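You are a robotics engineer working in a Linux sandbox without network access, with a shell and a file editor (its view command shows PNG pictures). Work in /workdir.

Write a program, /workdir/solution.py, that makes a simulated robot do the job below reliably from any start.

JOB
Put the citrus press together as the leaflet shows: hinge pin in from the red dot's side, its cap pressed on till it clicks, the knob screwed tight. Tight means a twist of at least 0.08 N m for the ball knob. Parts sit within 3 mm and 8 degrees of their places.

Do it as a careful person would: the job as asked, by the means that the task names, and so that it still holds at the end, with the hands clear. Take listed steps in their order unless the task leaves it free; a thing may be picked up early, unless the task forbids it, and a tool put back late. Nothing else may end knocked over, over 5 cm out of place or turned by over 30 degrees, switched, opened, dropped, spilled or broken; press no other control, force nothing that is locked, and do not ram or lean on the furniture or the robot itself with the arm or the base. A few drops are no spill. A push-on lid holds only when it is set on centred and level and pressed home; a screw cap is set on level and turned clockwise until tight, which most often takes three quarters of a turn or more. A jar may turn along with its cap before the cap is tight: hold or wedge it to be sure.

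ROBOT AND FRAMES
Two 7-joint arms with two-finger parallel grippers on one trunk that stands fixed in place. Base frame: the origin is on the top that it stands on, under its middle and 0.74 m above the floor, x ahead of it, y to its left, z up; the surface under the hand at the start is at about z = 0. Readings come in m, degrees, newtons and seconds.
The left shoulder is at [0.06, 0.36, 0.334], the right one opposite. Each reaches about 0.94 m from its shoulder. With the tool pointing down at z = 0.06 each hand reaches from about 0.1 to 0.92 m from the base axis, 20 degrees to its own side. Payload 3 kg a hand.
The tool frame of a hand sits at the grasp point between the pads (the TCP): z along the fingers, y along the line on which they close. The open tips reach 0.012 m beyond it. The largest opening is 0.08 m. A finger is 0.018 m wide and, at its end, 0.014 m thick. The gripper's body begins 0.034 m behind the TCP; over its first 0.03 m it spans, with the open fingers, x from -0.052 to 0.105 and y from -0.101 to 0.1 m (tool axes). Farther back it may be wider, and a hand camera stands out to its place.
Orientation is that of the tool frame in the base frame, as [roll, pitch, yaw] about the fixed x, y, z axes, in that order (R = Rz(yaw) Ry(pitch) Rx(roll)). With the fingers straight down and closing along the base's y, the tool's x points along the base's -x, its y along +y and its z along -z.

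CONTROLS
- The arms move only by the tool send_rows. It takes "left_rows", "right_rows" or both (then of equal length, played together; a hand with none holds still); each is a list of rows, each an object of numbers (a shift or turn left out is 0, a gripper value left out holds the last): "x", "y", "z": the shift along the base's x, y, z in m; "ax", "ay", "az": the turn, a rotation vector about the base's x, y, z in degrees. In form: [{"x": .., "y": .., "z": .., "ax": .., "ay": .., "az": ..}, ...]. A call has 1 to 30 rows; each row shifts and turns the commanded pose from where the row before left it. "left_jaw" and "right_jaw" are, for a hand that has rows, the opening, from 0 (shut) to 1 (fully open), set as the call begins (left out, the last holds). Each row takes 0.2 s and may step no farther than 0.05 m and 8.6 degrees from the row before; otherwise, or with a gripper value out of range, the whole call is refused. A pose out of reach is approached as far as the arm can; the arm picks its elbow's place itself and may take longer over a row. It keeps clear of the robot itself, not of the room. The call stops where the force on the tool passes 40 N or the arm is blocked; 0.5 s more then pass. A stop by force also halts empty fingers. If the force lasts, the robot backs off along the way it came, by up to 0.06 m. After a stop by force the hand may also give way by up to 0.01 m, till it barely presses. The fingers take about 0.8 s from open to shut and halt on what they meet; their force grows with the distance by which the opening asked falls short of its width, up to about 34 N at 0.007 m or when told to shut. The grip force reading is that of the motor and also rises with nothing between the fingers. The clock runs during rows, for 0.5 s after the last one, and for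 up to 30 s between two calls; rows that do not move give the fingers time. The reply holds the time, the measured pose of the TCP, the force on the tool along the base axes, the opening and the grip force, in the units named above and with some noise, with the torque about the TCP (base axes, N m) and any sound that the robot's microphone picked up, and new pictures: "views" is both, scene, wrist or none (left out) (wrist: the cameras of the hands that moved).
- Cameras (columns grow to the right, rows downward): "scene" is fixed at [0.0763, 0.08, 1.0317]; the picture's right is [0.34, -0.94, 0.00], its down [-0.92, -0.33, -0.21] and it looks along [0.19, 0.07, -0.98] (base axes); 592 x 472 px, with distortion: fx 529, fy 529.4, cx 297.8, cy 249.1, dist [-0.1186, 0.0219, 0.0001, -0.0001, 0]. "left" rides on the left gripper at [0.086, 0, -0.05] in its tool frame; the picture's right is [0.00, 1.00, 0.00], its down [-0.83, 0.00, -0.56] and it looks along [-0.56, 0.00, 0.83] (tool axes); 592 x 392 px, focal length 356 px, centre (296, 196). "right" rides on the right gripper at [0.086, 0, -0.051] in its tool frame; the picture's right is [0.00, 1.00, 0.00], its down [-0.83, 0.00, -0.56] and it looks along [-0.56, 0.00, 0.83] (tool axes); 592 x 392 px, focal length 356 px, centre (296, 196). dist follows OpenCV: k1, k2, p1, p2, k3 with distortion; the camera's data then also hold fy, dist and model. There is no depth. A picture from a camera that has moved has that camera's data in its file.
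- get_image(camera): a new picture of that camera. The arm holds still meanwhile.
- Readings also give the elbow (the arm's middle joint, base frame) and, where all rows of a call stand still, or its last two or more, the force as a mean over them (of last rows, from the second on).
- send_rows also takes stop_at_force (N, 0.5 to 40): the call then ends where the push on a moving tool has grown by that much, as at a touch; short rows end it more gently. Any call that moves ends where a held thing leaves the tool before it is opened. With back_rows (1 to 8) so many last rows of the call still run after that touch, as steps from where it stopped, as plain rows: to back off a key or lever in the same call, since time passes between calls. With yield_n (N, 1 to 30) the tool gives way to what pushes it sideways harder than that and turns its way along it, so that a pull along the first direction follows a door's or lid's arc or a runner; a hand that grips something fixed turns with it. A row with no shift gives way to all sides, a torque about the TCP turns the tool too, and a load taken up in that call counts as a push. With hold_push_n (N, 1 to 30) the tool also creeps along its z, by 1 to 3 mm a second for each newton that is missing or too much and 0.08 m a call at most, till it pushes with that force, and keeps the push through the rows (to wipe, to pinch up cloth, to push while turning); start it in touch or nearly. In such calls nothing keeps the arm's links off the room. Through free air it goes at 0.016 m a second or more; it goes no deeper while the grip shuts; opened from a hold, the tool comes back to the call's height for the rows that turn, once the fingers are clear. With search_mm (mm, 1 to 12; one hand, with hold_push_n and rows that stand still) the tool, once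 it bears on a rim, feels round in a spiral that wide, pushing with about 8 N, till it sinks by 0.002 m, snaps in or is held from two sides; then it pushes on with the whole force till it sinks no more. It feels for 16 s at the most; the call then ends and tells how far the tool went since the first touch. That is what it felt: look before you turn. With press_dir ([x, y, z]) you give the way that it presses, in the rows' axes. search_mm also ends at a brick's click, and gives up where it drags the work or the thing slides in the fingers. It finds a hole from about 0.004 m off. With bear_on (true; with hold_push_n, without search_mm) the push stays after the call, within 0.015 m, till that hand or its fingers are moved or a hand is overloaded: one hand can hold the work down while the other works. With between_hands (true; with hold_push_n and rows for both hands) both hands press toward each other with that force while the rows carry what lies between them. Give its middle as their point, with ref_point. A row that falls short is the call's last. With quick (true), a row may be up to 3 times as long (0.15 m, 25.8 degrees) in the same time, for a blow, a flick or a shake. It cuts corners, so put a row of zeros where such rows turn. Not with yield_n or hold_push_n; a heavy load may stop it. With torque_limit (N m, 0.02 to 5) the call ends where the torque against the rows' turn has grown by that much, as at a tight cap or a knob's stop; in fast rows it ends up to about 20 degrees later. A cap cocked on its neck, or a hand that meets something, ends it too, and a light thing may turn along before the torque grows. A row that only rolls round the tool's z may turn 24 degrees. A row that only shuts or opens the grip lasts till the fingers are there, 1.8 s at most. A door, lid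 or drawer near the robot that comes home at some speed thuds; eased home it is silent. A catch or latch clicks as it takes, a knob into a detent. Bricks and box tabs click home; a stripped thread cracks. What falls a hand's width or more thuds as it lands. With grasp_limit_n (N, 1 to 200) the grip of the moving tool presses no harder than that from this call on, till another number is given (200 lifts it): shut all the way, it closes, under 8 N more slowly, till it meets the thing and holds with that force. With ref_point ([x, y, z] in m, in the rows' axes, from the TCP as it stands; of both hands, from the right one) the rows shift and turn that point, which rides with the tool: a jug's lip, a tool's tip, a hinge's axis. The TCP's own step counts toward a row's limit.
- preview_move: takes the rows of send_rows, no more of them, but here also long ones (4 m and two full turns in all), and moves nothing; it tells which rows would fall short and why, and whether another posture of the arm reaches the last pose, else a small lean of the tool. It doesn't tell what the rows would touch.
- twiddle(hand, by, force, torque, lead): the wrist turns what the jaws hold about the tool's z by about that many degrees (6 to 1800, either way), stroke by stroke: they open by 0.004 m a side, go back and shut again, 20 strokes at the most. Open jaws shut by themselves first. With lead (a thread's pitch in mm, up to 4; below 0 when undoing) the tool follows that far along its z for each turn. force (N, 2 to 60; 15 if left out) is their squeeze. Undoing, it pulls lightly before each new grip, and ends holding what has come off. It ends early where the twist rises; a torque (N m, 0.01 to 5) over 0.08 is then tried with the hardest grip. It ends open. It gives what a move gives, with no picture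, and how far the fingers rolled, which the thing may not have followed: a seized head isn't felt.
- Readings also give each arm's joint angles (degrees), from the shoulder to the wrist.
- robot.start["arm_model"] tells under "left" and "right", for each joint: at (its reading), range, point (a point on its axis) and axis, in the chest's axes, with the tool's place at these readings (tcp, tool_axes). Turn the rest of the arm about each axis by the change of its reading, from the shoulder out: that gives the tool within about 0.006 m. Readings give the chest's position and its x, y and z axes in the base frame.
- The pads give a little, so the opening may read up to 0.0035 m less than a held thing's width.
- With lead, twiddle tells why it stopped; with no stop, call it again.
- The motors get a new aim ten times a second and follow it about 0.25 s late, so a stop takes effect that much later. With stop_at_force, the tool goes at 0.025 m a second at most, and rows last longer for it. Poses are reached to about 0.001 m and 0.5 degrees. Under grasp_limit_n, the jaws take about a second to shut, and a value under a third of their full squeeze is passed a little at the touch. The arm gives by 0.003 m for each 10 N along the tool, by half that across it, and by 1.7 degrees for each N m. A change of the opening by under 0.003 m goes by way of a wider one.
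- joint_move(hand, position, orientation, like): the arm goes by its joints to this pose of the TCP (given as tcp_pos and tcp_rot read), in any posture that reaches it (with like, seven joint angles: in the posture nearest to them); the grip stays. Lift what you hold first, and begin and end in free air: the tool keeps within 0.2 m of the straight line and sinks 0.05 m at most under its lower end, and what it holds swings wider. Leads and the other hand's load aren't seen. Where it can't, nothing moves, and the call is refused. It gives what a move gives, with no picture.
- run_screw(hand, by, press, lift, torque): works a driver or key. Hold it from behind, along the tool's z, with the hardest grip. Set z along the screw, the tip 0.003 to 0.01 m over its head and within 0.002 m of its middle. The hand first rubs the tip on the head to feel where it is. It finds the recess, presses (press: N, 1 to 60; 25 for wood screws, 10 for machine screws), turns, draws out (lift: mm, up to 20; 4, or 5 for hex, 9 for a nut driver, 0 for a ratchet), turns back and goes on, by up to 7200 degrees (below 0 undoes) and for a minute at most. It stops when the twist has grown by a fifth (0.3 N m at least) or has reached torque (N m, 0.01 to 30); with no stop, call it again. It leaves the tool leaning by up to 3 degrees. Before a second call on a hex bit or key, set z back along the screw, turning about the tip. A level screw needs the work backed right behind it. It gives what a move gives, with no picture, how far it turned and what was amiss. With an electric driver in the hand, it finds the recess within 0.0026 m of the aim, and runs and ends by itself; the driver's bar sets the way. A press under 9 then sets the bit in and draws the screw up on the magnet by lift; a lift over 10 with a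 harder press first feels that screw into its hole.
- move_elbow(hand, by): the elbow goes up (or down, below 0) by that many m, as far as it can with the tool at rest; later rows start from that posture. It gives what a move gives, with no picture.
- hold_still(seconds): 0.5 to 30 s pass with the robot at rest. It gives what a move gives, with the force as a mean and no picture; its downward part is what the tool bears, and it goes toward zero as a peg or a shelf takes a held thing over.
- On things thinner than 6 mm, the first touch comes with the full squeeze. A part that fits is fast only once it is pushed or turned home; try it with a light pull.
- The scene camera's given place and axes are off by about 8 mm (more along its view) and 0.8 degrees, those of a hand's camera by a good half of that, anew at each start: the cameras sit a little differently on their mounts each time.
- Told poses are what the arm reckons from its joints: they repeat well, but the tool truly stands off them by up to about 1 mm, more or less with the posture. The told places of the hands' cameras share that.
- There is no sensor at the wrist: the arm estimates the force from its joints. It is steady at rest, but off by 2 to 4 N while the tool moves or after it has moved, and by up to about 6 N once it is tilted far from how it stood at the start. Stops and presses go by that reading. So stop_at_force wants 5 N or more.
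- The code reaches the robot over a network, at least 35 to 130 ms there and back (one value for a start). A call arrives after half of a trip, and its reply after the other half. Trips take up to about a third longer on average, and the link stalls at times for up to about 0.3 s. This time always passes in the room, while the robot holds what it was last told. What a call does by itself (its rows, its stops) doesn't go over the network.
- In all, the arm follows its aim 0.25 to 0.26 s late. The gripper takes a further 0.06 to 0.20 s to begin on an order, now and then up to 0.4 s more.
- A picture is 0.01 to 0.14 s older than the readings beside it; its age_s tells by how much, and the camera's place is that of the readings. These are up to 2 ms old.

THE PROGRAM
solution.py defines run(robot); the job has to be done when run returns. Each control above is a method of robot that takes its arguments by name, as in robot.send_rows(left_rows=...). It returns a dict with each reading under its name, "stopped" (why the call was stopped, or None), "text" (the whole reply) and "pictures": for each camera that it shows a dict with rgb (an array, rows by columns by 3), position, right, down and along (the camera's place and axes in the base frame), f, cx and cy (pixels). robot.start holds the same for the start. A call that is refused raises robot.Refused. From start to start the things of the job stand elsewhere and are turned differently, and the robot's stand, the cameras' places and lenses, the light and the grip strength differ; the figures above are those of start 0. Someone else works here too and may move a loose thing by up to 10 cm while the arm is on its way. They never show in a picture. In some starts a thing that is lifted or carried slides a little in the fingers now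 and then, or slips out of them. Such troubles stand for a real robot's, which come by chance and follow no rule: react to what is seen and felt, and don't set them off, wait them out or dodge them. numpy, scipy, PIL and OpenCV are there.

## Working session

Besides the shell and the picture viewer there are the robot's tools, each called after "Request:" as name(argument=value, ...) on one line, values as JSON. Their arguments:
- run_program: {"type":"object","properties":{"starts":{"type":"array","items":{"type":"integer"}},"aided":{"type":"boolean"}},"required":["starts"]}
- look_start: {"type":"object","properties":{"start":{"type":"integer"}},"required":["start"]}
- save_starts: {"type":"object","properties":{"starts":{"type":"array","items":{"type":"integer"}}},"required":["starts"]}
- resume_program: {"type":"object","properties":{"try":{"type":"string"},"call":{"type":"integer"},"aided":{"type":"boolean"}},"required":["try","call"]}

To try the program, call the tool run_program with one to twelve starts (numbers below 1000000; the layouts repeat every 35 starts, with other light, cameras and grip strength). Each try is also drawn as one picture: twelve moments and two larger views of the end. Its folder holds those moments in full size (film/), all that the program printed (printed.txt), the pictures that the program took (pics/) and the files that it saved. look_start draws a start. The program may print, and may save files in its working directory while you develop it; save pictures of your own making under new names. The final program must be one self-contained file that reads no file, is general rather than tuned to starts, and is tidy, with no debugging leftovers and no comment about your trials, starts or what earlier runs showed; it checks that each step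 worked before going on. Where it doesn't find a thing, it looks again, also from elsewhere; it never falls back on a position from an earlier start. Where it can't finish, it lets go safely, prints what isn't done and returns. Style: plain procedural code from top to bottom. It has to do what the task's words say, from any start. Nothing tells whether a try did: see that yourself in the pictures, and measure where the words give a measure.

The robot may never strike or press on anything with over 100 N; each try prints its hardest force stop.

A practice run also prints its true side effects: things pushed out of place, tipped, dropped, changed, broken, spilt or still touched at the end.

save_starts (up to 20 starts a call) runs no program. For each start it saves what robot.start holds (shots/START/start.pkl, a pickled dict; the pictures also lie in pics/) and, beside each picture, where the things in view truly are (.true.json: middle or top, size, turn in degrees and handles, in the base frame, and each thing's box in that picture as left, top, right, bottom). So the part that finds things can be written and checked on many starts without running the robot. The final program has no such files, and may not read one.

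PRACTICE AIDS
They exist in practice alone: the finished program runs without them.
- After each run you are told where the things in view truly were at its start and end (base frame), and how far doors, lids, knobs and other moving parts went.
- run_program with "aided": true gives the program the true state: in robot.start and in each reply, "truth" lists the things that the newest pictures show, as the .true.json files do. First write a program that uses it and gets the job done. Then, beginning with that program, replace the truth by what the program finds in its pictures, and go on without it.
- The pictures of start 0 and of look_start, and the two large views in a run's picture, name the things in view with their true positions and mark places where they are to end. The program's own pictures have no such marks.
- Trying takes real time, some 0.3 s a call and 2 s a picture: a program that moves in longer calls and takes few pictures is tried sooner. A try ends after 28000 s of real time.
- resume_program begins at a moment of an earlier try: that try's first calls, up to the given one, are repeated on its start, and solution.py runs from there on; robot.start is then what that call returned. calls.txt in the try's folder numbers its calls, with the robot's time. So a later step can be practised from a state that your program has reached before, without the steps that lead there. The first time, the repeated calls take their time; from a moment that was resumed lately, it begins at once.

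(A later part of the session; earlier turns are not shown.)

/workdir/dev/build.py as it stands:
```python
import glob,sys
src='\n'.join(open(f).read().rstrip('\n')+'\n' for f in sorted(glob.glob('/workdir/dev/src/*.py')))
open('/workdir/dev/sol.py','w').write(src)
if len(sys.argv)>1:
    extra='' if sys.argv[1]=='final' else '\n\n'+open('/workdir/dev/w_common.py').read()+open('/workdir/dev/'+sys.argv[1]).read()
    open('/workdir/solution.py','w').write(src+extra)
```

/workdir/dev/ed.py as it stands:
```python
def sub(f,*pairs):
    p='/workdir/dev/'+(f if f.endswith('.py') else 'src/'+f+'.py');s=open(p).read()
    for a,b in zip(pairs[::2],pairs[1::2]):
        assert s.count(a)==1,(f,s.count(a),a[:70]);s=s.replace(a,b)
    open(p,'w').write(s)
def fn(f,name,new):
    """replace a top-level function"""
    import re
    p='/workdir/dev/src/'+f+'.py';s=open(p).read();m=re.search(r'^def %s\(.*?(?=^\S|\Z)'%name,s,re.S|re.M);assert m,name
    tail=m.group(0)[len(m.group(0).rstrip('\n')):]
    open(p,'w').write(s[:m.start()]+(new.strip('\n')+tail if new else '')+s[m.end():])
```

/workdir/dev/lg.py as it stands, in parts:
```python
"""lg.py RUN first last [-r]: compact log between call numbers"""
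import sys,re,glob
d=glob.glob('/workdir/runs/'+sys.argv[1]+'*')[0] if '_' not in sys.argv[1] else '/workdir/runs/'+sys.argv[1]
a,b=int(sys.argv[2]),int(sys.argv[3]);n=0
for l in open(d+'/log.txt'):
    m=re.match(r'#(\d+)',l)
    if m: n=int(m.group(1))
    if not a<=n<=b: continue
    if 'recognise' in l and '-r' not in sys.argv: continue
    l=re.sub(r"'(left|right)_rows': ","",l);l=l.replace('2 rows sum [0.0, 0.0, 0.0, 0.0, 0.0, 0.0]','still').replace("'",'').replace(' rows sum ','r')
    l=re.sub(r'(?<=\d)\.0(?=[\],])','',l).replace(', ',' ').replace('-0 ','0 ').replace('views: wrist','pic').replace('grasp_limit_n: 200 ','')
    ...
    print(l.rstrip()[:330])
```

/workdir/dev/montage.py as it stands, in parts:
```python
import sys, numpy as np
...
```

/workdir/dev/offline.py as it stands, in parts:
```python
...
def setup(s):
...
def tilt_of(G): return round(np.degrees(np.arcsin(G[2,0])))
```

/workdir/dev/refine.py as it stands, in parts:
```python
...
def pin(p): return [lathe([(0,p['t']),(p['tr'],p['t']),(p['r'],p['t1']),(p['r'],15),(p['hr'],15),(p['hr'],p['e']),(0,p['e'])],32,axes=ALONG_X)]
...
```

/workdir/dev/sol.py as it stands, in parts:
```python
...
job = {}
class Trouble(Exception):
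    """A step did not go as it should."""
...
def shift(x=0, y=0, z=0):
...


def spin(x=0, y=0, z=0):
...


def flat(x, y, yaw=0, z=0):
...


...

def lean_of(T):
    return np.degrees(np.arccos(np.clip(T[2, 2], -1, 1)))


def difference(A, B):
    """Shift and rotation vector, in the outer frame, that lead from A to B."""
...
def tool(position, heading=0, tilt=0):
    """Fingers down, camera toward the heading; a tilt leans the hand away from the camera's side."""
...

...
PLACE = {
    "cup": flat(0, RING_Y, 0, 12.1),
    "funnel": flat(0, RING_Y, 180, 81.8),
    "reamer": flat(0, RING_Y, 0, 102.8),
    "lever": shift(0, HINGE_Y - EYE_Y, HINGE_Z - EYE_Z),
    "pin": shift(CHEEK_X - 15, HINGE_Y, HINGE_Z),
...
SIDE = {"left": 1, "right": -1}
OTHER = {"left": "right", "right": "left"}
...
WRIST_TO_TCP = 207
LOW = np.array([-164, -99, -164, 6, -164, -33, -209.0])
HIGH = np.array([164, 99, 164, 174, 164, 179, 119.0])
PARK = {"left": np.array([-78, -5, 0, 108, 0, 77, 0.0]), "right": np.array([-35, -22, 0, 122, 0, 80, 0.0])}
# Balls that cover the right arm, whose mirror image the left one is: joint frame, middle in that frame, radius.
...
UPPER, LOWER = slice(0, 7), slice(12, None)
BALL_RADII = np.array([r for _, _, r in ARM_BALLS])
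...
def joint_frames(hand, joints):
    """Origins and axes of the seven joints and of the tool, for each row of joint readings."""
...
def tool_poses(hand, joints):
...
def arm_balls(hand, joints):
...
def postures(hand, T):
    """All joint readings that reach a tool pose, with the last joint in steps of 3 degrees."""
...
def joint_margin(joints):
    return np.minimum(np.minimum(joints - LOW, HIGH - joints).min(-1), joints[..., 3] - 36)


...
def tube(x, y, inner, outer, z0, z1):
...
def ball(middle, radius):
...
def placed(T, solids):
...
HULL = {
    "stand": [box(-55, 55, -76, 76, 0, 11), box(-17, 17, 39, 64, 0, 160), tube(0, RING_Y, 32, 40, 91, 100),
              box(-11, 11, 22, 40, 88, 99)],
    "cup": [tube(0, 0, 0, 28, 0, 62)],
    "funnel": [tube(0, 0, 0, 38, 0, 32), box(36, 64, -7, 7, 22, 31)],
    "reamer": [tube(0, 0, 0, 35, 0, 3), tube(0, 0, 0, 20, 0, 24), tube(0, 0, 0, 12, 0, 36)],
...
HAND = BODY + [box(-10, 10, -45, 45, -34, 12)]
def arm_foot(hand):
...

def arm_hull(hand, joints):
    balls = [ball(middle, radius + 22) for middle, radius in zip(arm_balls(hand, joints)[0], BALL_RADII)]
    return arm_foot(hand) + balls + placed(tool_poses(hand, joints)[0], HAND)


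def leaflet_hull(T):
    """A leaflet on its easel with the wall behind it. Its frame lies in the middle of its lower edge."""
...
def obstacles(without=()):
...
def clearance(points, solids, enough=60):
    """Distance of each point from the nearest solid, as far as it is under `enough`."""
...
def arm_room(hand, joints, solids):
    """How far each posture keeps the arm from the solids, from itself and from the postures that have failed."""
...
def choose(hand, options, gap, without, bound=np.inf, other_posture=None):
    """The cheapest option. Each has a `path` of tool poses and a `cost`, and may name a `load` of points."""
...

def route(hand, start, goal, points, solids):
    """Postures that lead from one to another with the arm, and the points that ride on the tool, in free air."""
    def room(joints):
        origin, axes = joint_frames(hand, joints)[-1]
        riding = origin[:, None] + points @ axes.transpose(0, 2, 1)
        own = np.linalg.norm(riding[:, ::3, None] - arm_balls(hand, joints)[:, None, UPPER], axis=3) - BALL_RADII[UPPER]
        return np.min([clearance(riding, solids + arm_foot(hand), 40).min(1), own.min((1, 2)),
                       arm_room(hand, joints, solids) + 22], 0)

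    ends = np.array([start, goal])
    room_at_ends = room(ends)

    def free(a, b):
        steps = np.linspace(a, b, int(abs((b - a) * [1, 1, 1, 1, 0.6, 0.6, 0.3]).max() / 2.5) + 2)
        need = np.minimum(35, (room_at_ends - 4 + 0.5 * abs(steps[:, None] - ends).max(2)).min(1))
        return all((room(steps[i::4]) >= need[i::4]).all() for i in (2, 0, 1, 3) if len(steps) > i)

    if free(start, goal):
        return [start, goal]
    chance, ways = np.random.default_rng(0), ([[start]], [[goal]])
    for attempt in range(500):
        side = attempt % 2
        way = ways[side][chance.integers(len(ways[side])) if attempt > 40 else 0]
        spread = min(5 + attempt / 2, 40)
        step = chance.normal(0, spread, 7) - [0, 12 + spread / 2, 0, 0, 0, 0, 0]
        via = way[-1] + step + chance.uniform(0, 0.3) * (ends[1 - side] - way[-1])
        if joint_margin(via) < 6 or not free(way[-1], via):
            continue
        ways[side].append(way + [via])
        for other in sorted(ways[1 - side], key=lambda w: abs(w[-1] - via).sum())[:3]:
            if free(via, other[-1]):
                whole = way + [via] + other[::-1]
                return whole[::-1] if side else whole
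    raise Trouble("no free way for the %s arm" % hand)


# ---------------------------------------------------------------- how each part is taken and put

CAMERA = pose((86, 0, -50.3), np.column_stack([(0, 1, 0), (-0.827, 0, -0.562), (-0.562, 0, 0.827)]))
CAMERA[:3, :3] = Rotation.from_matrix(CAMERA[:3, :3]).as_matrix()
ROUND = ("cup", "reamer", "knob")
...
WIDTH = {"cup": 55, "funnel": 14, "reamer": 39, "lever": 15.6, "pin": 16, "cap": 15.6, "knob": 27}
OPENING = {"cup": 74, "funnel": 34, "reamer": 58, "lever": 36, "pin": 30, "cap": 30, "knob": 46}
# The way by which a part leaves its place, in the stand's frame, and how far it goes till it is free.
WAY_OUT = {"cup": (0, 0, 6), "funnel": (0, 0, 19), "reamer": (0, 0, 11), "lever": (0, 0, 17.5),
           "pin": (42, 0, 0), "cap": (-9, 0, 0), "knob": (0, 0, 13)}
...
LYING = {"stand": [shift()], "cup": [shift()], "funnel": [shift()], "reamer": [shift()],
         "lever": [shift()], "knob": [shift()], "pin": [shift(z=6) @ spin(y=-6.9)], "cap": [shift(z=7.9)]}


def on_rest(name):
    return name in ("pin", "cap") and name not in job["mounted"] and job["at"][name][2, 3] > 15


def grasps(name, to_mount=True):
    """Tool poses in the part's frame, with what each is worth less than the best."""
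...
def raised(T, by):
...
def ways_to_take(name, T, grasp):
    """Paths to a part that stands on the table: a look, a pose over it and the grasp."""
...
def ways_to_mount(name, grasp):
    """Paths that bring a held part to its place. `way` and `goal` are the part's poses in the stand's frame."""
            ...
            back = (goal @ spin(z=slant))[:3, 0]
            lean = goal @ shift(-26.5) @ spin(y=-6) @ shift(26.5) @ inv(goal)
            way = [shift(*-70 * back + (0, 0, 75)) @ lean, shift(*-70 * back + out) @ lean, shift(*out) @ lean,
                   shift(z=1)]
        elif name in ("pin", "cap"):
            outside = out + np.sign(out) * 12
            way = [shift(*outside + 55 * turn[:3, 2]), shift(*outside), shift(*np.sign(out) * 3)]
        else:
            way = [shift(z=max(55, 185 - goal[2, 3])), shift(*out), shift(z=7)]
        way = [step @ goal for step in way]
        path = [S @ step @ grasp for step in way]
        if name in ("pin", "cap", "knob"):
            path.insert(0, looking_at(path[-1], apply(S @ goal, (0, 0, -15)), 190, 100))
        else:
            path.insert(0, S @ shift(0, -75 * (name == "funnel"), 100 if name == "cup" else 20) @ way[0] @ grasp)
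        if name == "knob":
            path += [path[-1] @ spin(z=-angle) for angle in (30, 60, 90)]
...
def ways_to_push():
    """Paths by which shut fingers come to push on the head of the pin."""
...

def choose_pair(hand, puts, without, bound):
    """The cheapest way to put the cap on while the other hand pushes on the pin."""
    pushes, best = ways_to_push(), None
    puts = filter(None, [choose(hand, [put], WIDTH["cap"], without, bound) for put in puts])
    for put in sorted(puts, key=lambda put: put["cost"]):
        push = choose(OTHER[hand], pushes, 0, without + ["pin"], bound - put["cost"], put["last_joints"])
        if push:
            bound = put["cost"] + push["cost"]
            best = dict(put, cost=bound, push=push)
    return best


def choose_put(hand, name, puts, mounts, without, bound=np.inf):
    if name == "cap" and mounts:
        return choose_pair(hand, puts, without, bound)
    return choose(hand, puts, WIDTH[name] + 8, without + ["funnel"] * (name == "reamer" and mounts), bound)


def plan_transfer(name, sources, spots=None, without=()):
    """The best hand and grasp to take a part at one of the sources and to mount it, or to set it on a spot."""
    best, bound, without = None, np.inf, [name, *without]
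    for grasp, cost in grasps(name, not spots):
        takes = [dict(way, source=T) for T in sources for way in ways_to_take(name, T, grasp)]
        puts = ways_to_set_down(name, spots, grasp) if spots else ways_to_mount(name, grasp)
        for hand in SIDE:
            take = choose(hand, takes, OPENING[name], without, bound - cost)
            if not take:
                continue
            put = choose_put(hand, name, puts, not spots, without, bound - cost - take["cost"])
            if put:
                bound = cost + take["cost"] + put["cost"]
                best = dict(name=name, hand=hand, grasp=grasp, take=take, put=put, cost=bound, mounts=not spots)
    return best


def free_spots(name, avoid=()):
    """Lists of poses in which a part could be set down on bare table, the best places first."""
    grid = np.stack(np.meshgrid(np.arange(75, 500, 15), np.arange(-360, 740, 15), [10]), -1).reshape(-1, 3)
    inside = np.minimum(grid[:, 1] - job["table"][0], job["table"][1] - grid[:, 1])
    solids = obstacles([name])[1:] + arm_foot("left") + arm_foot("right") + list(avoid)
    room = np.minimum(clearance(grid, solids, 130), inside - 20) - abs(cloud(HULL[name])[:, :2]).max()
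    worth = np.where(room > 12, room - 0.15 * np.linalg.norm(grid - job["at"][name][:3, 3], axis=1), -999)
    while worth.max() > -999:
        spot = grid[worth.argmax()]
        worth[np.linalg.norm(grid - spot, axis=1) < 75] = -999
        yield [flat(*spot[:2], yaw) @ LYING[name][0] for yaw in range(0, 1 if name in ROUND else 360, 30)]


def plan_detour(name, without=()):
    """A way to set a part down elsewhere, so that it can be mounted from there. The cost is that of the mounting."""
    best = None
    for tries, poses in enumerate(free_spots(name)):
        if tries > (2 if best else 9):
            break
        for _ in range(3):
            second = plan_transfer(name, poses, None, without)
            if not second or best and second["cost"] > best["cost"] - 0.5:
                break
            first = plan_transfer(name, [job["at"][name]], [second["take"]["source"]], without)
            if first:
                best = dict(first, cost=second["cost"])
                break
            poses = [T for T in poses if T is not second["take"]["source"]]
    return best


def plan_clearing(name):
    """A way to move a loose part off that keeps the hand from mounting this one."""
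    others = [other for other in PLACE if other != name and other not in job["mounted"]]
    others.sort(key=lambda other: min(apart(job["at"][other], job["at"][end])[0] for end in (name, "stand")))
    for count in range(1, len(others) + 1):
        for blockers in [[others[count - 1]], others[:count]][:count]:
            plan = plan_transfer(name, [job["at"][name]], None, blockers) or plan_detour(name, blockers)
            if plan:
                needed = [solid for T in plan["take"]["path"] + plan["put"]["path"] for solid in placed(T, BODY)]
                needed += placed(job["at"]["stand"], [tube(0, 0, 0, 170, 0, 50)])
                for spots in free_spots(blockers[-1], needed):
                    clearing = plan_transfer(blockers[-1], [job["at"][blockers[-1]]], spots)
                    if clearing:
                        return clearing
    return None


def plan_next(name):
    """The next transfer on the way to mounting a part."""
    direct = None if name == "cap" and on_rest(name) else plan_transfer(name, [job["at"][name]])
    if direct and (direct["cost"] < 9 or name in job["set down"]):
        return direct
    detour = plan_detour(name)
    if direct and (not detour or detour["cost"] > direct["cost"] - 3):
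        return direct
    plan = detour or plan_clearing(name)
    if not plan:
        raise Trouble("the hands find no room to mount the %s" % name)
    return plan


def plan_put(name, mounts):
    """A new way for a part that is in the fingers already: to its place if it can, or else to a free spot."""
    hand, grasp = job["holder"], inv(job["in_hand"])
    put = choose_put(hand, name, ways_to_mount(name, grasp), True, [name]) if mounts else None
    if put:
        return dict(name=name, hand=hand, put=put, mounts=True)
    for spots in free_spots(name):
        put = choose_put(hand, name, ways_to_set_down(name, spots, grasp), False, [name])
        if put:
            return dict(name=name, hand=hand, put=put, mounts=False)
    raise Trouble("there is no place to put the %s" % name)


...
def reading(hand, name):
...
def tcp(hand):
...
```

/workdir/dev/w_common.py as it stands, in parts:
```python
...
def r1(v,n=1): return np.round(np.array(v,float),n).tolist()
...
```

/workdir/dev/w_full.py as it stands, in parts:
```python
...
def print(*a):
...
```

```bash
cd /workdir/dev; cat t_lug.py | head -30; grep -n "locate {'cap'" ../runs/033_start7/log.txt | head -3; grep -n "locate {'cap'" ../runs/033_start12/log.txt | head -3;  python3 lg.py 033_start12 215 250 | cut -c1-200 | grep -v "FIT.*check_grip" | tail -32
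```

```text
from showfit import *
F=pickle.load(open('/workdir/runs/021_start32/fits.pkl','rb'))
v=F[21][0][0];J=pickle.load(open('/workdir/runs/021_start32/cp_cap_on.pkl','rb'))
C=v['tool']@inv(J['eye']['right'])
cap=[c for n,c in F[20][0][0]['things'] if n=='cap'][0][-2]
print('cap',cap[:3,3],yaw_of(cap))
def ray(u,w):
    d=C[:3,:3]@np.array([(256+u/9-296)/v['f'],(205+w/9-196)/v['f'],1]);M=inv(upright(cap));return apply(M,C[:3,3]),M[:3,:3]@d
def atz(u,w,z):
    o,d=ray(u,w);return np.round(o+d*(z-o[2])/d[2],2)
def atx(u,w,x):
    o,d=ray(u,w);return np.round(o+d*(x-o[0])/d[0],2)
a=atz(228,162,12);b=atz(421,338,12);print(a,b)
print('lug',atx(92,192,a[0]),atx(182,372,b[0]),atx(555,190,a[0]),atx(470,372,b[0]),'base',atx(320,133,a[0]))
520:   FIT117 locate {'cap': [-0.49, 0.48, -0.0, 0.0, 0.0, -0.16], 'slack': [-0.0, -0.0, 0.04, 0.0, -0.0, 0.0]} {'cap': 0.85}
523:   FIT118 locate {'cap': [0.06, -0.03, -0.0, 0.0, -0.0, 0.03], 'slack': [0.0, 0.0, 0.02, -0.0, 0.0, -0.0]} {'cap': 0.8}
559:   FIT125 locate {'cap': [-1.65, 0.25, -0.0, -0.0, -0.0, -0.08], 'slack': [-0.02, -0.0, 0.05, -0.0, 0.0, -0.0]} {'cap': 0.81}
457:   FIT106 locate {'cap': [-0.07, 0.9, 0.0, -0.0, -0.0, 0.27]} {'cap': 0.26}
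   FIT105 check_stand {slack: [-0.01 0 0.26 -0.01 0 -0] stand: [0.47 -0.02 0 0 0 -0.01] cup: [-0.03 0.04 0 0 0 -0] funnel: [-0.03 -0.52 -0.01 0.06 -0.01 -1.46] reamer: [-0.06 -0.03 0 0 0 -0] lever: [-
  >> shows_in_place pin True [[0.4 0 0] [0 0.1 -0]] cpu 0
== advance cap checkpoint 229
#230 452s set_out/swing r -> [276.5 13.1 188.7] J [-21 37 90 136 -53 76 -30]
#231 453s set_out/swing r -> [366 3.8 229.6] J [-6 19 71 126 -50 81 -18]
#232 454s set_out/swing r -> [312.3 -17.3 209.5] J [21 14 40 123 -19 85 13]
#233 456s set_out/swing r -> [268.1 26.4 261.2] J [50 7 6 119 13 88 42]
#234 458s set_out/swing r -> [293.5 80.9 410.5] J [74 1 -23 106 26 96 48]
#235 459s look_down/look r {still pic} -> [293.6 80.9 410.3] gap 28.0 F [0.9 -1.8 -0.8]
  >> plan_next cap left mounts=False cost=12.5 tilt=45 cpu 19
#236 481s park/swing r -> [474.3 -124.3 425.7] J [39 -7 -17 111 18 90 32]
#237 482s park/swing r -> [516.3 -382.3 444.3] J [1 -14 -8 116 9 85 16]
#238 484s park/swing r -> [419.1 -611.7 465.1] J [-34 -22 -1 122 0 80 0]
#239 487s set_out/swing l -> [397.4 728 485.5] J [-50 -13 3 111 -1 79 9]
#240 489s set_out/swing l -> [556.3 438.5 378.3] J [-16 -5 8 116 -3 77 7]
#241 491s set_out/swing l -> [479 121.2 275.6] J [25 3 7 120 -6 75 5]
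#242 493s set_out/swing l -> [324.4 40.4 95.4] J [34 27 12 121 7 76 12]
#243 494s fetch/jaws l {still left_jaw: 0.375} -> [325.6 40.7 94.6] gap 29.7 F [-2.6 -1.6 2.5]
#244 495s fetch/look l {still pic} -> [325.6 40.7 94.6] gap 29.7 F [-2.3 -1.9 2.2]
   FIT106 locate {cap: [-0.07 0.9 0 0 0 0.27]} {cap: 0.26}
PRINT Trying again since the cap is not where it was.
== advance cap checkpoint 244
#245 497s set_out/swing l -> [336.7 48.1 259.5] J [31 4 10 123 14 88 25]
#246 498s set_out/swing l -> [294 80.5 410.1] J [34 -19 3 126 21 100 36]
#247 500s look_down/look l {still pic} -> [293.9 80.4 410] gap 29.7 F [-1 -0.7 0.7]
PRINT Trying again since the hands find no room to mount the cap.
== advance cap checkpoint 247
#248 530s set_out/swing l -> [293.9 80.4 410] J [34 -18 3 126 21 100 36]
#249 531s look_down/look l {still pic} -> [293.9 80.4 410] gap 29.7 F [-1.5 -1.3 1]
PRINT Trying again since the hands find no room to mount the cap.
== advance cap checkpoint 249
#250 562s set_out/swing l -> [293.9 80.4 410] J [34 -18 3 126 21 100 36]
```

```bash
cd /workdir/dev; python3 lg.py 033_start12 233 248 -r | grep -a recog | cut -c1-200; python3 showfit.py 033_start12 1 106; cp m1.png m2.png; python3 showfit.py 033_start7 3 118:220,120,400,290; python3 - <<'EOF'
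from PIL import Image
a=Image.open('m2.png');b=Image.open('m1.png');c=Image.open('../runs/033_start12/v_247.png')
im=Image.new('RGB',(a.width+b.width+c.width,max(a.height,b.height)));im.paste(a,(0,0));im.paste(c,(a.width,0));im.paste(b,(a.width+c.width,0));im.save('m1.png')
EOF
```

```text
  >> recognise stand 0.87 [212 81 0 154] cpu 0
  >> recognise knob 0.97 [303 -51 0 0] cpu 0
  >> recognise cap 0.69 [277 68 8 150] cpu 0
  >> recognise stand 0.85 [212 81 0 154] cpu 0
  >> recognise knob 0.93 [303 -51 0 0] cpu 0
  >> recognise cap 0.69 [278 68 8 60] cpu 0
```

View /workdir/dev/m1.png

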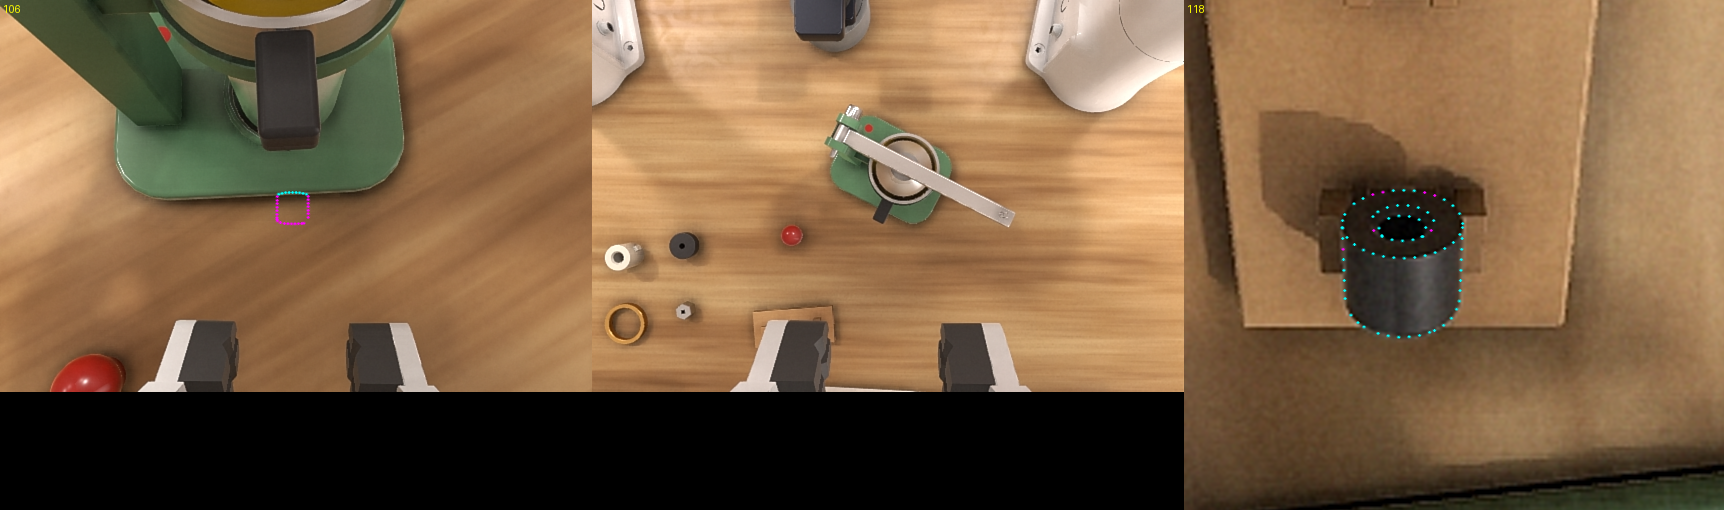

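```bash
cd /workdir/dev; cat > t_arm.py <<'EOF'
from offline import *
def terms(hand,J,solids,idle):
    balls,(origin,axes)=arm_balls(hand,J),joint_frames(hand,J)[-1]
    folded=np.linalg.norm(balls[:,LOWER,None]-balls[:,None,UPPER],axis=3)-BALL_RADII[LOWER,None]
    return dict(margin=joint_margin(J)+4,room=(clearance(balls[:,4:],solids,130)-BALL_RADII[4:]).min(1),idle=(clearance(balls[:,4:],idle,130)-BALL_RADII[4:]).min(1),
      foot=(clearance(balls[:,LOWER],arm_foot(hand),130)-BALL_RADII[LOWER]-10).min(1),hand=(clearance((balls[:,UPPER]-origin[:,None])@axes,HAND,150)-BALL_RADII[UPPER]-17).min(1),fold=(folded.min(1)-BALL_RADII[UPPER]-10).min(1))
def explain(hand,path,wo):
    for T in path:
        J=postures(hand,T)
        if not len(J): print('   ',hand,np.round(T[:3,3]),'unreachable');continue
        t=terms(hand,J,obstacles(wo),arm_hull(OTHER[hand],PARK[OTHER[hand]]));i=np.min(list(t.values()),0).argmax()
        print('   ',hand,np.round(T[:3,3]),len(J),np.round(J[i]),{k:round(v[i]) for k,v in t.items() if v[i]<30})
if __name__=='__main__':
    setup(34);name='cap'
    for n in ['stand','cup','funnel','reamer','lever','pin']: del job['at'][n]
    for g,c in grasps(name,False):
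        for o in ways_to_take(name,job['at'][name],g):
            for h in SIDE: explain(h,o['path'],[name])
EOF
python3 t_arm.py
```

```text
    left [244. 285. 102.] 76 [-58.   7.  89. 162. 157. -19. -18.] {'margin': 11, 'hand': 14, 'fold': 11}
    left [243. 289.  83.] 84 [-31.   8.  63. 163. 152. -15. -12.] {'margin': 15, 'fold': 24}
    left [243. 289.  28.] 57 [  15.   16.   -6.  161. -151.   -3.  -90.] {'margin': 17}
    right [244. 285. 102.] 43 [-143.  -49. -136.   96.  -42.   52.  -12.] {'margin': 25, 'idle': -1}
    right [243. 289.  83.] 45 [-141.  -51. -138.   95.  -42.   51.  -12.] {'margin': 27, 'idle': -4}
    right [243. 289.  28.] 39 [-151.  -69. -123.   91.  -66.   59.   -3.] {'margin': 17, 'idle': 10}
    left [242. 293. 102.] 76 [ -63.   28.  101.  171.  116.  -31. -150.] {'margin': 6, 'hand': 25, 'fold': 5}
    left [243. 289.  83.] 84 [ -31.    8.   63.  163.  152.  -15. -192.] {'margin': 15, 'fold': 24}
    left [243. 289.  28.] 57 [  15.   16.   -6.  161. -151.   -3.   90.] {'margin': 17}
    right [242. 293. 102.] 22 [-155.  -66. -115.   92.  -65.   67. -183.] {'margin': 13, 'idle': -7}
    right [243. 289.  83.] 26 [-146.  -55. -132.   94.  -49.   54. -189.] {'margin': 22, 'idle': -4}
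    right [243. 289.  28.] 21 [-146.  -63. -131.   92.  -57.   53. -186.] {'margin': 22, 'idle': 10}
```

```bash
cd /workdir/dev; for s in 1 4 14; do echo "-- $s"; cat ../runs/033_start$s/printed.txt | head -12; done; n=$(grep -m1 "fell short" ../runs/033_start14/printed.txt | sed 's/#\([0-9]*\).*/\1/'); python3 lg.py 033_start14 $((n-7)) $((n+3)) | cut -c1-420 | grep -v FIT; ls ../runs/033_start14 | grep cp_ | tr '\n' ' '
```

```text
-- 1
#54 ~right hand fell short.
#69 Trying again, since no free way for the right arm.
#124 ~hand has no room to mount the cup.
#421 Trying again, since no free way for the right arm.
#440 Giving up, since a step failed too often.
#440 Trying again, since no free way for the right arm.
#440 Giving up, since a step failed too often.
#440 Not done: knob.
#440 real 1503 s, cpu 211 s
-- 4
#32 ~stand is not where it was.
#147 ~funnel does not sit in the fingers as it should.
#185 Trying again, since joint_move was refused: it found no way there; nothing moved.
#245 ~right hand fell short.
#259 Trying again, since no free way for the right arm.
#276 ~right hand fell short.
#276 Giving up, since a step failed too often.
#277 ~right hand fell short.
#286 Giving up, since a step failed too often.
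#286 Not done: reamer, lever, pin, cap, knob.
#286 real 1282 s, cpu 274 s
-- 14
#54 ~right hand fell short.
#63 Giving up, since a step failed too often.
#64 ~right hand fell short.
#73 Giving up, since a step failed too often.
#73 Not done: cup, funnel, reamer, lever, pin, cap, knob.
#73 real 364 s, cpu 54 s
#47 144s set_out/swing r -> [590.2 47.8 317.6] J [-2 17 44 110 -38 40 -114]
#48 146s set_out/swing r -> [458.3 308 268.6] J [14 48 56 92 -60 32 -176]
#49 148s set_out/swing r -> [216.7 298.9 107.8] J [12 71 66 107 -70 33 -193]
#50 149s fetch/jaws r {still right_jaw: 0.925} -> [217 298.9 107.8] gap 74.0 F [-0.8 0.7 3]
#51 150s fetch/look r {still pic} -> [217 298.9 107.8] gap 74.0 F [-1 0.6 3.1]
#52 152s fetch/move r {2r[-17.9 32.8 0.7 0 0 -0.9]} -> [203.6 324 109] gap 74.0 F [0 -1.3 2.4]  right hand out of reach approached as far as the arm can: row 2 (row 2: the arm would meet the robots body; short by 0.009 m and 0.0 degrees)
#53 152s fetch/look r {still pic} -> [203.7 323.9 109] gap 74.0 F [-0.9 -1.6 2.5]
#54 154s fetch/move r {1r[-4.4 7.7 -0.3 0.1 -0.2 -0.8]} -> [203.7 323.9 109] gap 74.0 F [-0.8 -1.6 2.4]  right hand out of reach approached as far as the arm can: row 1 (row 1: the arm would meet the robots body; short by 0.009 m and 1.0 degrees)
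PRINT Trying again since the right hand fell short.
#55 154s back_out/move r {4r[13.6 -25.1 -1 0 -0.1 0.9]} -> [203.7 323.9 109] gap 74.0 F [-0.9 -1.7 2.3]  right hand out of reach approached as far as the arm can: row 1 (row 1: the arm would meet the robots body; short by 0.009 m and 0.0 degrees)
PRINT Trying again since the right hand fell short.
#56 155s back_out/move r {4r[13.6 -25.1 -1 0 -0.1 0.9]} -> [203.7 323.9 109] gap 74.0 F [-0.8 -1.6 2.2]  right hand out of reach approached as far as the arm can: row 1 (row 1: the arm would meet the robots body; short by 0.009 m and 0.0 degrees)
PRINT Trying again since the right hand fell short.
#57 156s back_out/move r {4r[13.6 -25.1 -1 0 -0.1 0.9]} -> [203.7 323.9 109] gap 74.0 F [-0.8 -1.7 2.1]  right hand out of reach approached as far as the arm can: row 1 (row 1: the arm would meet the robots body; short by 0.009 m and 0.0 degrees)
PRINT Trying again since the right hand fell short.
cp_37.pkl 
```

```bash
cd /workdir/dev; cat > w_probe.py <<'EOF'
def run(robot):
    job.clear();job.update(robot=robot,read=robot.start,heard='')
    T=tcp('right');J=reading('right','joint angles');print(r1(J),r1(T[:3,3]),r1(reading('left','joint angles')))
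    G=shift(13.6,-25,0)@T
    for rows in ([dict(x=.0136,y=-.025)],[dict(z=.04)],[dict(x=.04)],[dict(x=-.02),dict(z=-.05)]):
        r=robot.preview_move(right_rows=rows);print({k:v for k,v in r.items() if k not in('pictures',) and not k.startswith(('left','right','chest'))})
    try:
        r=robot.joint_move(hand='right',position=(G[:3,3]/1e3).tolist(),orientation=Rotation.from_matrix(G[:3,:3]).as_euler('xyz',degrees=True).tolist(),like=J.tolist());print(r['right_tcp_pos'],r['right_joint angles'],r['stopped'])
        r=robot.preview_move(right_rows=[dict(z=.04)]);print(r['text'],list(r))
        r=robot.preview_move(right_rows=[dict(x=-.02,y=.035),dict(z=-.055)]);print(r['text'])
    except robot.Refused as e: print('refused',e)
EOF
python3 build.py w_probe.py
```

```text
(no output)
```

Request:
resume_program(try="033_start14", call=54)

```text
start 14: the program ran to its end; ended at 156 s after 7 calls; force stops 0; side effects: none; picture: runs/039_start14/film.png
truly, at the start (base frame, m): green press stand middle [0.335, 0.184, 0.08], turned -77.0 degrees; juice cup middle [0.199, 0.332, 0.031], turned 72.0 degrees; juice funnel middle [0.353, 0.334, 0.016], turned 19.0 degrees; reamer cone middle [0.453, 0.052, 0.018], turned 166.0 degrees; press lever middle [0.171, 0.157, 0.031], turned 166.0 degrees; hinge pin middle [0.349, -0.084, 0.02], turned -58.0 degrees; pin cap middle [0.331, -0.035, 0.02], turned 88.0 degrees; ball knob middle [0.339, -0.194, 0.015], turned -15.0 degrees; citrus press leaflet middle [0.624, 0.14, 0.133], turned -90.0 degrees; pin rest middle [0.343, -0.067, 0.01], turned -69.0 degrees
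truly, at the end (base frame, m): green press stand middle [0.335, 0.184, 0.08], turned -77.0 degrees; juice cup middle [0.199, 0.332, 0.031], turned 72.0 degrees; juice funnel middle [0.353, 0.334, 0.016], turned 19.0 degrees; reamer cone middle [0.453, 0.052, 0.018], turned 166.0 degrees; press lever middle [0.171, 0.157, 0.031], turned 166.0 degrees; hinge pin middle [0.349, -0.084, 0.02], turned -58.0 degrees; pin cap middle [0.331, -0.035, 0.02], turned 88.0 degrees; ball knob middle [0.339, -0.194, 0.015], turned -15.0 degrees; pin rest middle [0.343, -0.067, 0.01], turned -69.0 degrees; citrus press leaflet middle [0.624, 0.14, 0.133], turned -90.0 degrees
[17.2, 72.0, 65.7, 102.3, -69.7, 33.7, -190.9] [203.9, 323.9, 108.9] [-70.6, -5.3, -7.0, 108.3, -0.7, 76.9, 0.6]
{'stopped': None, 'text': 'every row is in reach', 'every row is in reach': ''}
{'stopped': None, 'text': 'every row is in reach', 'every row is in reach': ''}
{'stopped': None, 'text': 'every row is in reach', 'every row is in reach': ''}
{'stopped': None, 'text': "right hand would fall short: row 1 (row 1: the arm would meet the robot's body; short by 0.02 m and 0.0 degrees; no clear posture reaches the last pose from here)"}
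[0.2168, 0.2989, 0.1092] [12.7, 70.6, 65.8, 107.0, -70.1, 32.5, -191.3] None
every row is in reach ['stopped', 'text', 'every row is in reach', 'pictures']
right hand would fall short: row 1, 2 (row 1: the arm would meet the robot's body; short by 0.013 m and 0.0 degrees; no clear posture reaches the last pose from here; it does with the tool turned by [-13.0, 23.0, 15.0] degrees about the base axes)
```

```bash
cd /workdir/dev; cat ed.py; cat > e1.py <<'EOF'
from ed import *
sub('a_head','''def lean_of(T):
    return np.degrees(np.arccos(np.clip(T[2, 2], -1, 1)))


''','')
sub('c_kin','''LOW = np.array([-164, -99, -164, 6, -164, -33, -209.0])
HIGH = np.array([164, 99, 164, 174, 164, 179, 119.0])''','''# The joints' ranges, less what would stretch the arm out or turn its shoulder over.
LOW = np.array([-130, -70, -135, 36, -164, -33, -209.0])
HIGH = np.array([130, 99, 135, 174, 164, 179, 119.0])''',
'np.minimum(np.minimum(joints - LOW, HIGH - joints).min(-1), joints[..., 3] - 36)','np.minimum(joints - LOW, HIGH - joints).min(-1)')
fn('d_plan','arm_hull','''def arm_hull(hand, joints):
    """The room that an arm claims. The robot keeps its other arm well off it."""
    balls = [ball(middle, radius + 22) for middle, radius in zip(arm_balls(hand, joints)[0], BALL_RADII)]
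    return arm_foot(hand) + [tube(60, 360 * SIDE[hand], 0, 101, 0, 330)] + balls + placed(tool_poses(hand, joints)[0], HAND)
''')
fn('d_plan','route','''def route(hand, start, goal, points, solids):
    """Postures that lead from one to another with the arm, and the points that ride on the tool, in free air."""
    def room(joints):
        origin, axes = joint_frames(hand, joints)[-1]
        riding = origin[:, None] + points @ axes.transpose(0, 2, 1)
        own = np.linalg.norm(riding[:, ::3, None] - arm_balls(hand, joints)[:, None, UPPER], axis=3) - BALL_RADII[UPPER]
        return np.min([clearance(riding, solids + arm_foot(hand), 40).min(1), own.min((1, 2)),
                       arm_room(hand, joints, solids) + 22], 0)

    def free(a, b):
        steps = np.linspace(a, b, int(abs((b - a) * SWEEP).max() / 2.5) + 2)
        need = np.minimum(ample, (room_at_ends - 4 + 0.4 * abs((steps[:, None] - ends) * SWEEP).max(2)).min(1))
        return all((room(steps[i::4]) >= need[i::4]).all() for i in (2, 0, 1, 3) if len(steps) > i)

    def stray(joints, spread):
        """A posture near by: with the tool a little higher up, or with the joints turned at random."""
        T = shift(*chance.normal((0, 0, 3 * spread), 2 * spread)) @ tool_poses(hand, joints)[0]
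        options = postures(hand, T @ spin(*chance.normal(0, spread / 2, 3)))
        if len(options) and chance.random() < 0.6:
            return options[abs(options - joints).sum(1).argmin()]
        return joints + chance.normal(0, spread, 7) - [0, spread, 0, 0, 0, 0, 0]

    ends, ample = np.array([start, goal]), 35
    room_at_ends, ways = room(ends), ([[start]], [[goal]])
    if free(start, goal):
        return [start, goal]
    chance = job["chance"]
    for attempt in range(700):
        side, ample = attempt % 2, 35 - attempt / 60
        way = ways[side][chance.integers(len(ways[side])) if attempt > 30 else 0]
        via = stray(way[-1], chance.uniform(8, 40))
        via += max(chance.uniform(-0.3, 0.4), 0) * (ends[1 - side] - via)
        if joint_margin(via) < 6 or not free(way[-1], via):
            continue
        ways[side].append(way + [via])
        for other in sorted(ways[1 - side], key=lambda w: abs((w[-1] - via) * SWEEP).sum())[:3]:
            if free(via, other[-1]):
                whole = way + [via] + other[::-1]
                return whole[::-1] if side else whole
    raise Trouble("no free way for the %s arm" % hand)
''')
sub('c_kin','PARK = {','''# How much a turn of each joint moves the hand, against one of the shoulder.
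SWEEP = np.array([1, 1, 1, 1, 0.6, 0.6, 0.3])
PARK = {''')
EOF
python3 e1.py; python3 build.py
```

```text
def sub(f,*pairs):
    p='/workdir/dev/'+(f if f.endswith('.py') else 'src/'+f+'.py');s=open(p).read()
    for a,b in zip(pairs[::2],pairs[1::2]):
        assert s.count(a)==1,(f,s.count(a),a[:70]);s=s.replace(a,b)
    open(p,'w').write(s)
def fn(f,name,new):
    """replace a top-level function"""
    import re
    p='/workdir/dev/src/'+f+'.py';s=open(p).read();m=re.search(r'^def %s\(.*?(?=^\S|\Z)'%name,s,re.S|re.M);assert m,name
    tail=m.group(0)[len(m.group(0).rstrip('\n')):]
    open(p,'w').write(s[:m.start()]+(new.strip('\n')+tail if new else '')+s[m.end():])
```

```bash
cd /workdir/dev; cat > e2.py <<'EOF'
from ed import *
fn('e_grasps','grasps','''def sag(tilt):
    """How much deeper the round corner of a tilted finger reaches than the tip of an upright one."""
    return 8.5 * np.cos(np.radians(tilt)) + 5.5 * np.sin(np.radians(abs(tilt))) - 8.5


def grasps(name, to_mount=True):
    """Tool poses in the part's frame, with what each is worth less than the best."""
    if name == "cup" and to_mount:
        return [(tool((-9, 0, 34), 0, 60), 0), (tool((-8, 0, 36), 0, 66), 0.3)]
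    if name == "knob" and to_mount:
        return [(tool((0, 0, 18)), 0)]
    if name == "cap" and not to_mount and on_rest(name):
        return [(spin(x=roll) @ tool((0, 0, 8.3 + sag(tilt) + 0.16 * abs(roll)), heading, tilt), abs(roll) / 6 + tilt / 25)
                for roll in (0, -7, 7, -14, 14) for tilt in (0, 25) for heading in (0, 180)]
    found = []
    for tilt in (0, 15, 30, 45) if name in ROUND else (0, 15, 30, 45, -15, -30):
        reach = 9 + 0.115 * abs(tilt)
        where = {"cup": (0, 0, 52), "funnel": (42 + reach, 0, 29), "reamer": (0, 0, 24), "lever": (0, 14, 50),
                 "pin": (16 + reach, 0, 5.2), "cap": (5 - reach, 0, 5.2), "knob": (0, 0, 18)}[name]
        heading = {"funnel": 180, "lever": 90, "pin": 180}.get(name, 0)
        cost = abs(tilt - 15 * (name in ("lever", "pin"))) / (15 if name == "cap" else 40)
        found.append((raised(tool(where, heading, tilt), sag(tilt)), cost))
        if name not in ROUND and not to_mount:
            found.append((raised(tool(where, heading + 180, -tilt), sag(tilt)), cost + 0.5))
    if name == "lever" and not to_mount:
        found += [(shift(y=along) @ G, cost + 3) for G, cost in found for along in (-45, 45)]
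    return [(G, cost) for G, cost in found if clearance((G @ CAMERA)[None, :3, 3], HULL[name])[0] > 37]
''')
sub('e_grasps','''way = [shift(z=max(55, 185 - goal[2, 3])), shift(*out), shift(z=7)]''','''way = [shift(z=max(55, 185 - goal[2, 3])), shift(*out), shift(z=7 if name == "knob" else 0.7)]''',
'"reamer": (0, 0, 11), "lever": (0, 0, 17.5)','"reamer": (0, 0, 13), "lever": (0, 0, 17.5)',
'''def plan_transfer(name, sources, spots=None, without=()):''','''def plan_transfer(name, sources, spots=None):''',
'best, bound, without = None, np.inf, [name, *without]','best, bound = None, np.inf',
'take = choose(hand, takes, OPENING[name], without, bound - cost)','take = choose(hand, takes, OPENING[name], [name], bound - cost)',
'put = choose_put(hand, name, puts, not spots, without, bound - cost - take["cost"])','put = choose_put(hand, name, puts, not spots, bound - cost - take["cost"])',
'def free_spots(name, avoid=()):','def free_spots(name):',' + list(avoid)','',
'def plan_detour(name, without=()):','def plan_detour(name):','plan_transfer(name, poses, None, without)','plan_transfer(name, poses)','[second["take"]["source"]], without)','[second["take"]["source"]])',
'True, [name]) if mounts','True) if mounts','False, [name])\n','False)\n')
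fn('e_grasps','choose_pair','''def choose_pair(hand, puts, bound):
    """The cheapest way to put the cap on while the other hand pushes on the pin."""
    pushes, best = ways_to_push(), None
    puts = filter(None, [choose(hand, [put], WIDTH["cap"], ["cap"], bound) for put in puts])
    for put in sorted(puts, key=lambda put: put["cost"]):
        push = choose(OTHER[hand], pushes, 0, ["cap", "pin"], bound - put["cost"], put["last_joints"])
        if push:
            bound = put["cost"] + push["cost"]
            best = dict(put, cost=bound)
    return best
''')
fn('e_grasps','choose_put','''def choose_put(hand, name, puts, mounts, bound=np.inf):
    if name == "cap" and mounts:
        return choose_pair(hand, puts, bound)
    return choose(hand, puts, WIDTH[name] + 8, [name] + ["funnel"] * (name == "reamer" and mounts), bound)
''')
fn('e_grasps','plan_clearing','''def least_cost(name, mounts, bound):
    """What it costs to take a part up or to mount it with any hand and grasp, as far as that lies under the bound."""
    for grasp, cost in grasps(name, mounts):
        ways = ways_to_mount(name, grasp) if mounts else ways_to_take(name, job["at"][name], grasp)
        for hand in SIDE:
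            if mounts:
                way = choose_put(hand, name, ways, True, bound - cost)
            else:
                way = choose(hand, ways, OPENING[name], [name], bound - cost)
            bound = cost + way["cost"] if way else bound
            if bound < EASY:
                return bound
    return bound
''')
sub('e_grasps','''    plan = detour or plan_clearing(name)
    if not plan:
        raise Trouble("the hands find no room to mount the %s" % name)
    return plan''','''    if not detour:
        raise Trouble("the hands find no room to mount the %s" % name)
    return detour''','''

def on_rest''','''# The cost under which a way is as good as any.
EASY = 4


def on_rest''')
EOF
python3 e2.py; sed -i 's/^# The cost under which/\n# The cost under which/' src/e_grasps.py; python3 - <<'EOF'
import re
p='/workdir/dev/src/e_grasps.py';s=open(p).read()
s=s.replace('shift(z=7.9)]}\n\n# The cost','shift(z=7.9)]}\n# The cost').replace('shift(z=7.9)]}# The cost','shift(z=7.9)]}\n# The cost');open(p,'w').write(s)
EOF
python3 build.py; sed -n 12,24p src/e_grasps.py; cat > t_map.py <<'EOF'
from offline import *
import sol,sys,time
sol.EASY=0
setup(0);job['boards']=leaflet_hull(flat(490,250))+leaflet_hull(flat(490,-250))
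for x in (240,310,380):
  for y in [int(a) for a in sys.argv[1:]]:
    out=[]
    for yaw in range(-180,180,45):
        job['at']={'stand':flat(x,y,yaw)};job['mounted']=['stand'];c=[]
        for n in PLACE:
            if n in('cup','pin','cap','funnel'): c.append(least_cost(n,True,10))
            job['at'][n]=job['at']['stand']@PLACE[n];job['mounted'].append(n)
        out.append(''.join('%x'%int(v) for v in c).replace('a','-'))
    print(x,'%4d'%y,*out,flush=True)
EOF
python3 -c "
from offline import *
setup(0)
for n in PLACE:
  for m in (True,False): print(n,m,[tilt_of(g) for g,c in grasps(n,m)])
"; (time python3 t_map.py 0 120 > o1.txt) 2>&1 | grep real & python3 t_map.py 240 380 > o2.txt; wait; echo "cup funnel pin cap; yaw -180..135"; sort -n -k1 -k2 o1.txt o2.txt
```

```text
# The way by which a part leaves its place, in the stand's frame, and how far it goes till it is free.
WAY_OUT = {"cup": (0, 0, 6), "funnel": (0, 0, 19), "reamer": (0, 0, 13), "lever": (0, 0, 17.5),
           "pin": (42, 0, 0), "cap": (-9, 0, 0), "knob": (0, 0, 13)}
# How each part can lie on the table; it is set down in the first of these poses.
LYING = {"stand": [shift()], "cup": [shift()], "funnel": [shift()], "reamer": [shift()],
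         "lever": [shift()], "knob": [shift()], "pin": [shift(z=6) @ spin(y=-6.9)], "cap": [shift(z=7.9)]}
# The cost under which a way is as good as any.
EASY = 4


def on_rest(name):
    return name in ("pin", "cap") and name not in job["mounted"] and job["at"][name][2, 3] > 15

cup True [60, 66]
cup False [0, 15, 30, 45]
funnel True [0, 15, 30, 45]
funnel False [0, 0, 15, -15, 30, -30, 45, -45, 15, 30]
reamer True [0, 15, 30, 45]
reamer False [0, 15, 30, 45]
lever True [0, 15, 30, 45]
lever False [0, 0, 15, 30, 45, 15, 30, 0, 0, 0, 0, 15, 15, -15, 30, 30, 45, 45, -15, 15, 15, -30, 30, 30]
pin True [0, 15, 30, 45, -15, -30]
pin False [0, 0, 15, -15, 30, -30, 45, -45, -15, 15, -30, 30]
cap True [0, 15, 30, 45, -15, -30]
cap False [0, 0, 25, 25, 0, 0, 25, 25, 0, 0, 25, 25, 0, 0, 24, 24, 0, 0, 24, 24]
knob True [0]
knob False [0, 15, 30, 45]
real	7m30.862s
cup funnel pin cap; yaw -180..135
240    0 312- 3125 -215 3325 3225 3214 3129 313-
240  120 312- 3-25 4524 3324 3225 3223 3169 313-
240  240 313- 4-26 3-24 3-23 2-2- 333- 3179 31--
240  380 215- 3226 7-25 3-23 2-24 2-3- 3-5- 22--
310    0 3125 3124 6114 3115 3115 3114 3116 3127
310  120 3125 3214 3324 3224 3124 3124 3125 3129
310  240 3127 3225 3-24 3-24 3-25 3124 3144 315-
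310  380 3139 3125 3724 2-23 2-24 3-2- 3236 3168
380    0 3115 3124 4124 3125 3114 3125 5114 3126
380  120 3125 3114 3123 3225 3125 3124 4124 3126
380  240 3125 3124 3-14 3225 3114 3124 4123 3128
380  380 3126 3125 3324 3-25 251- 3224 3124 3156
```

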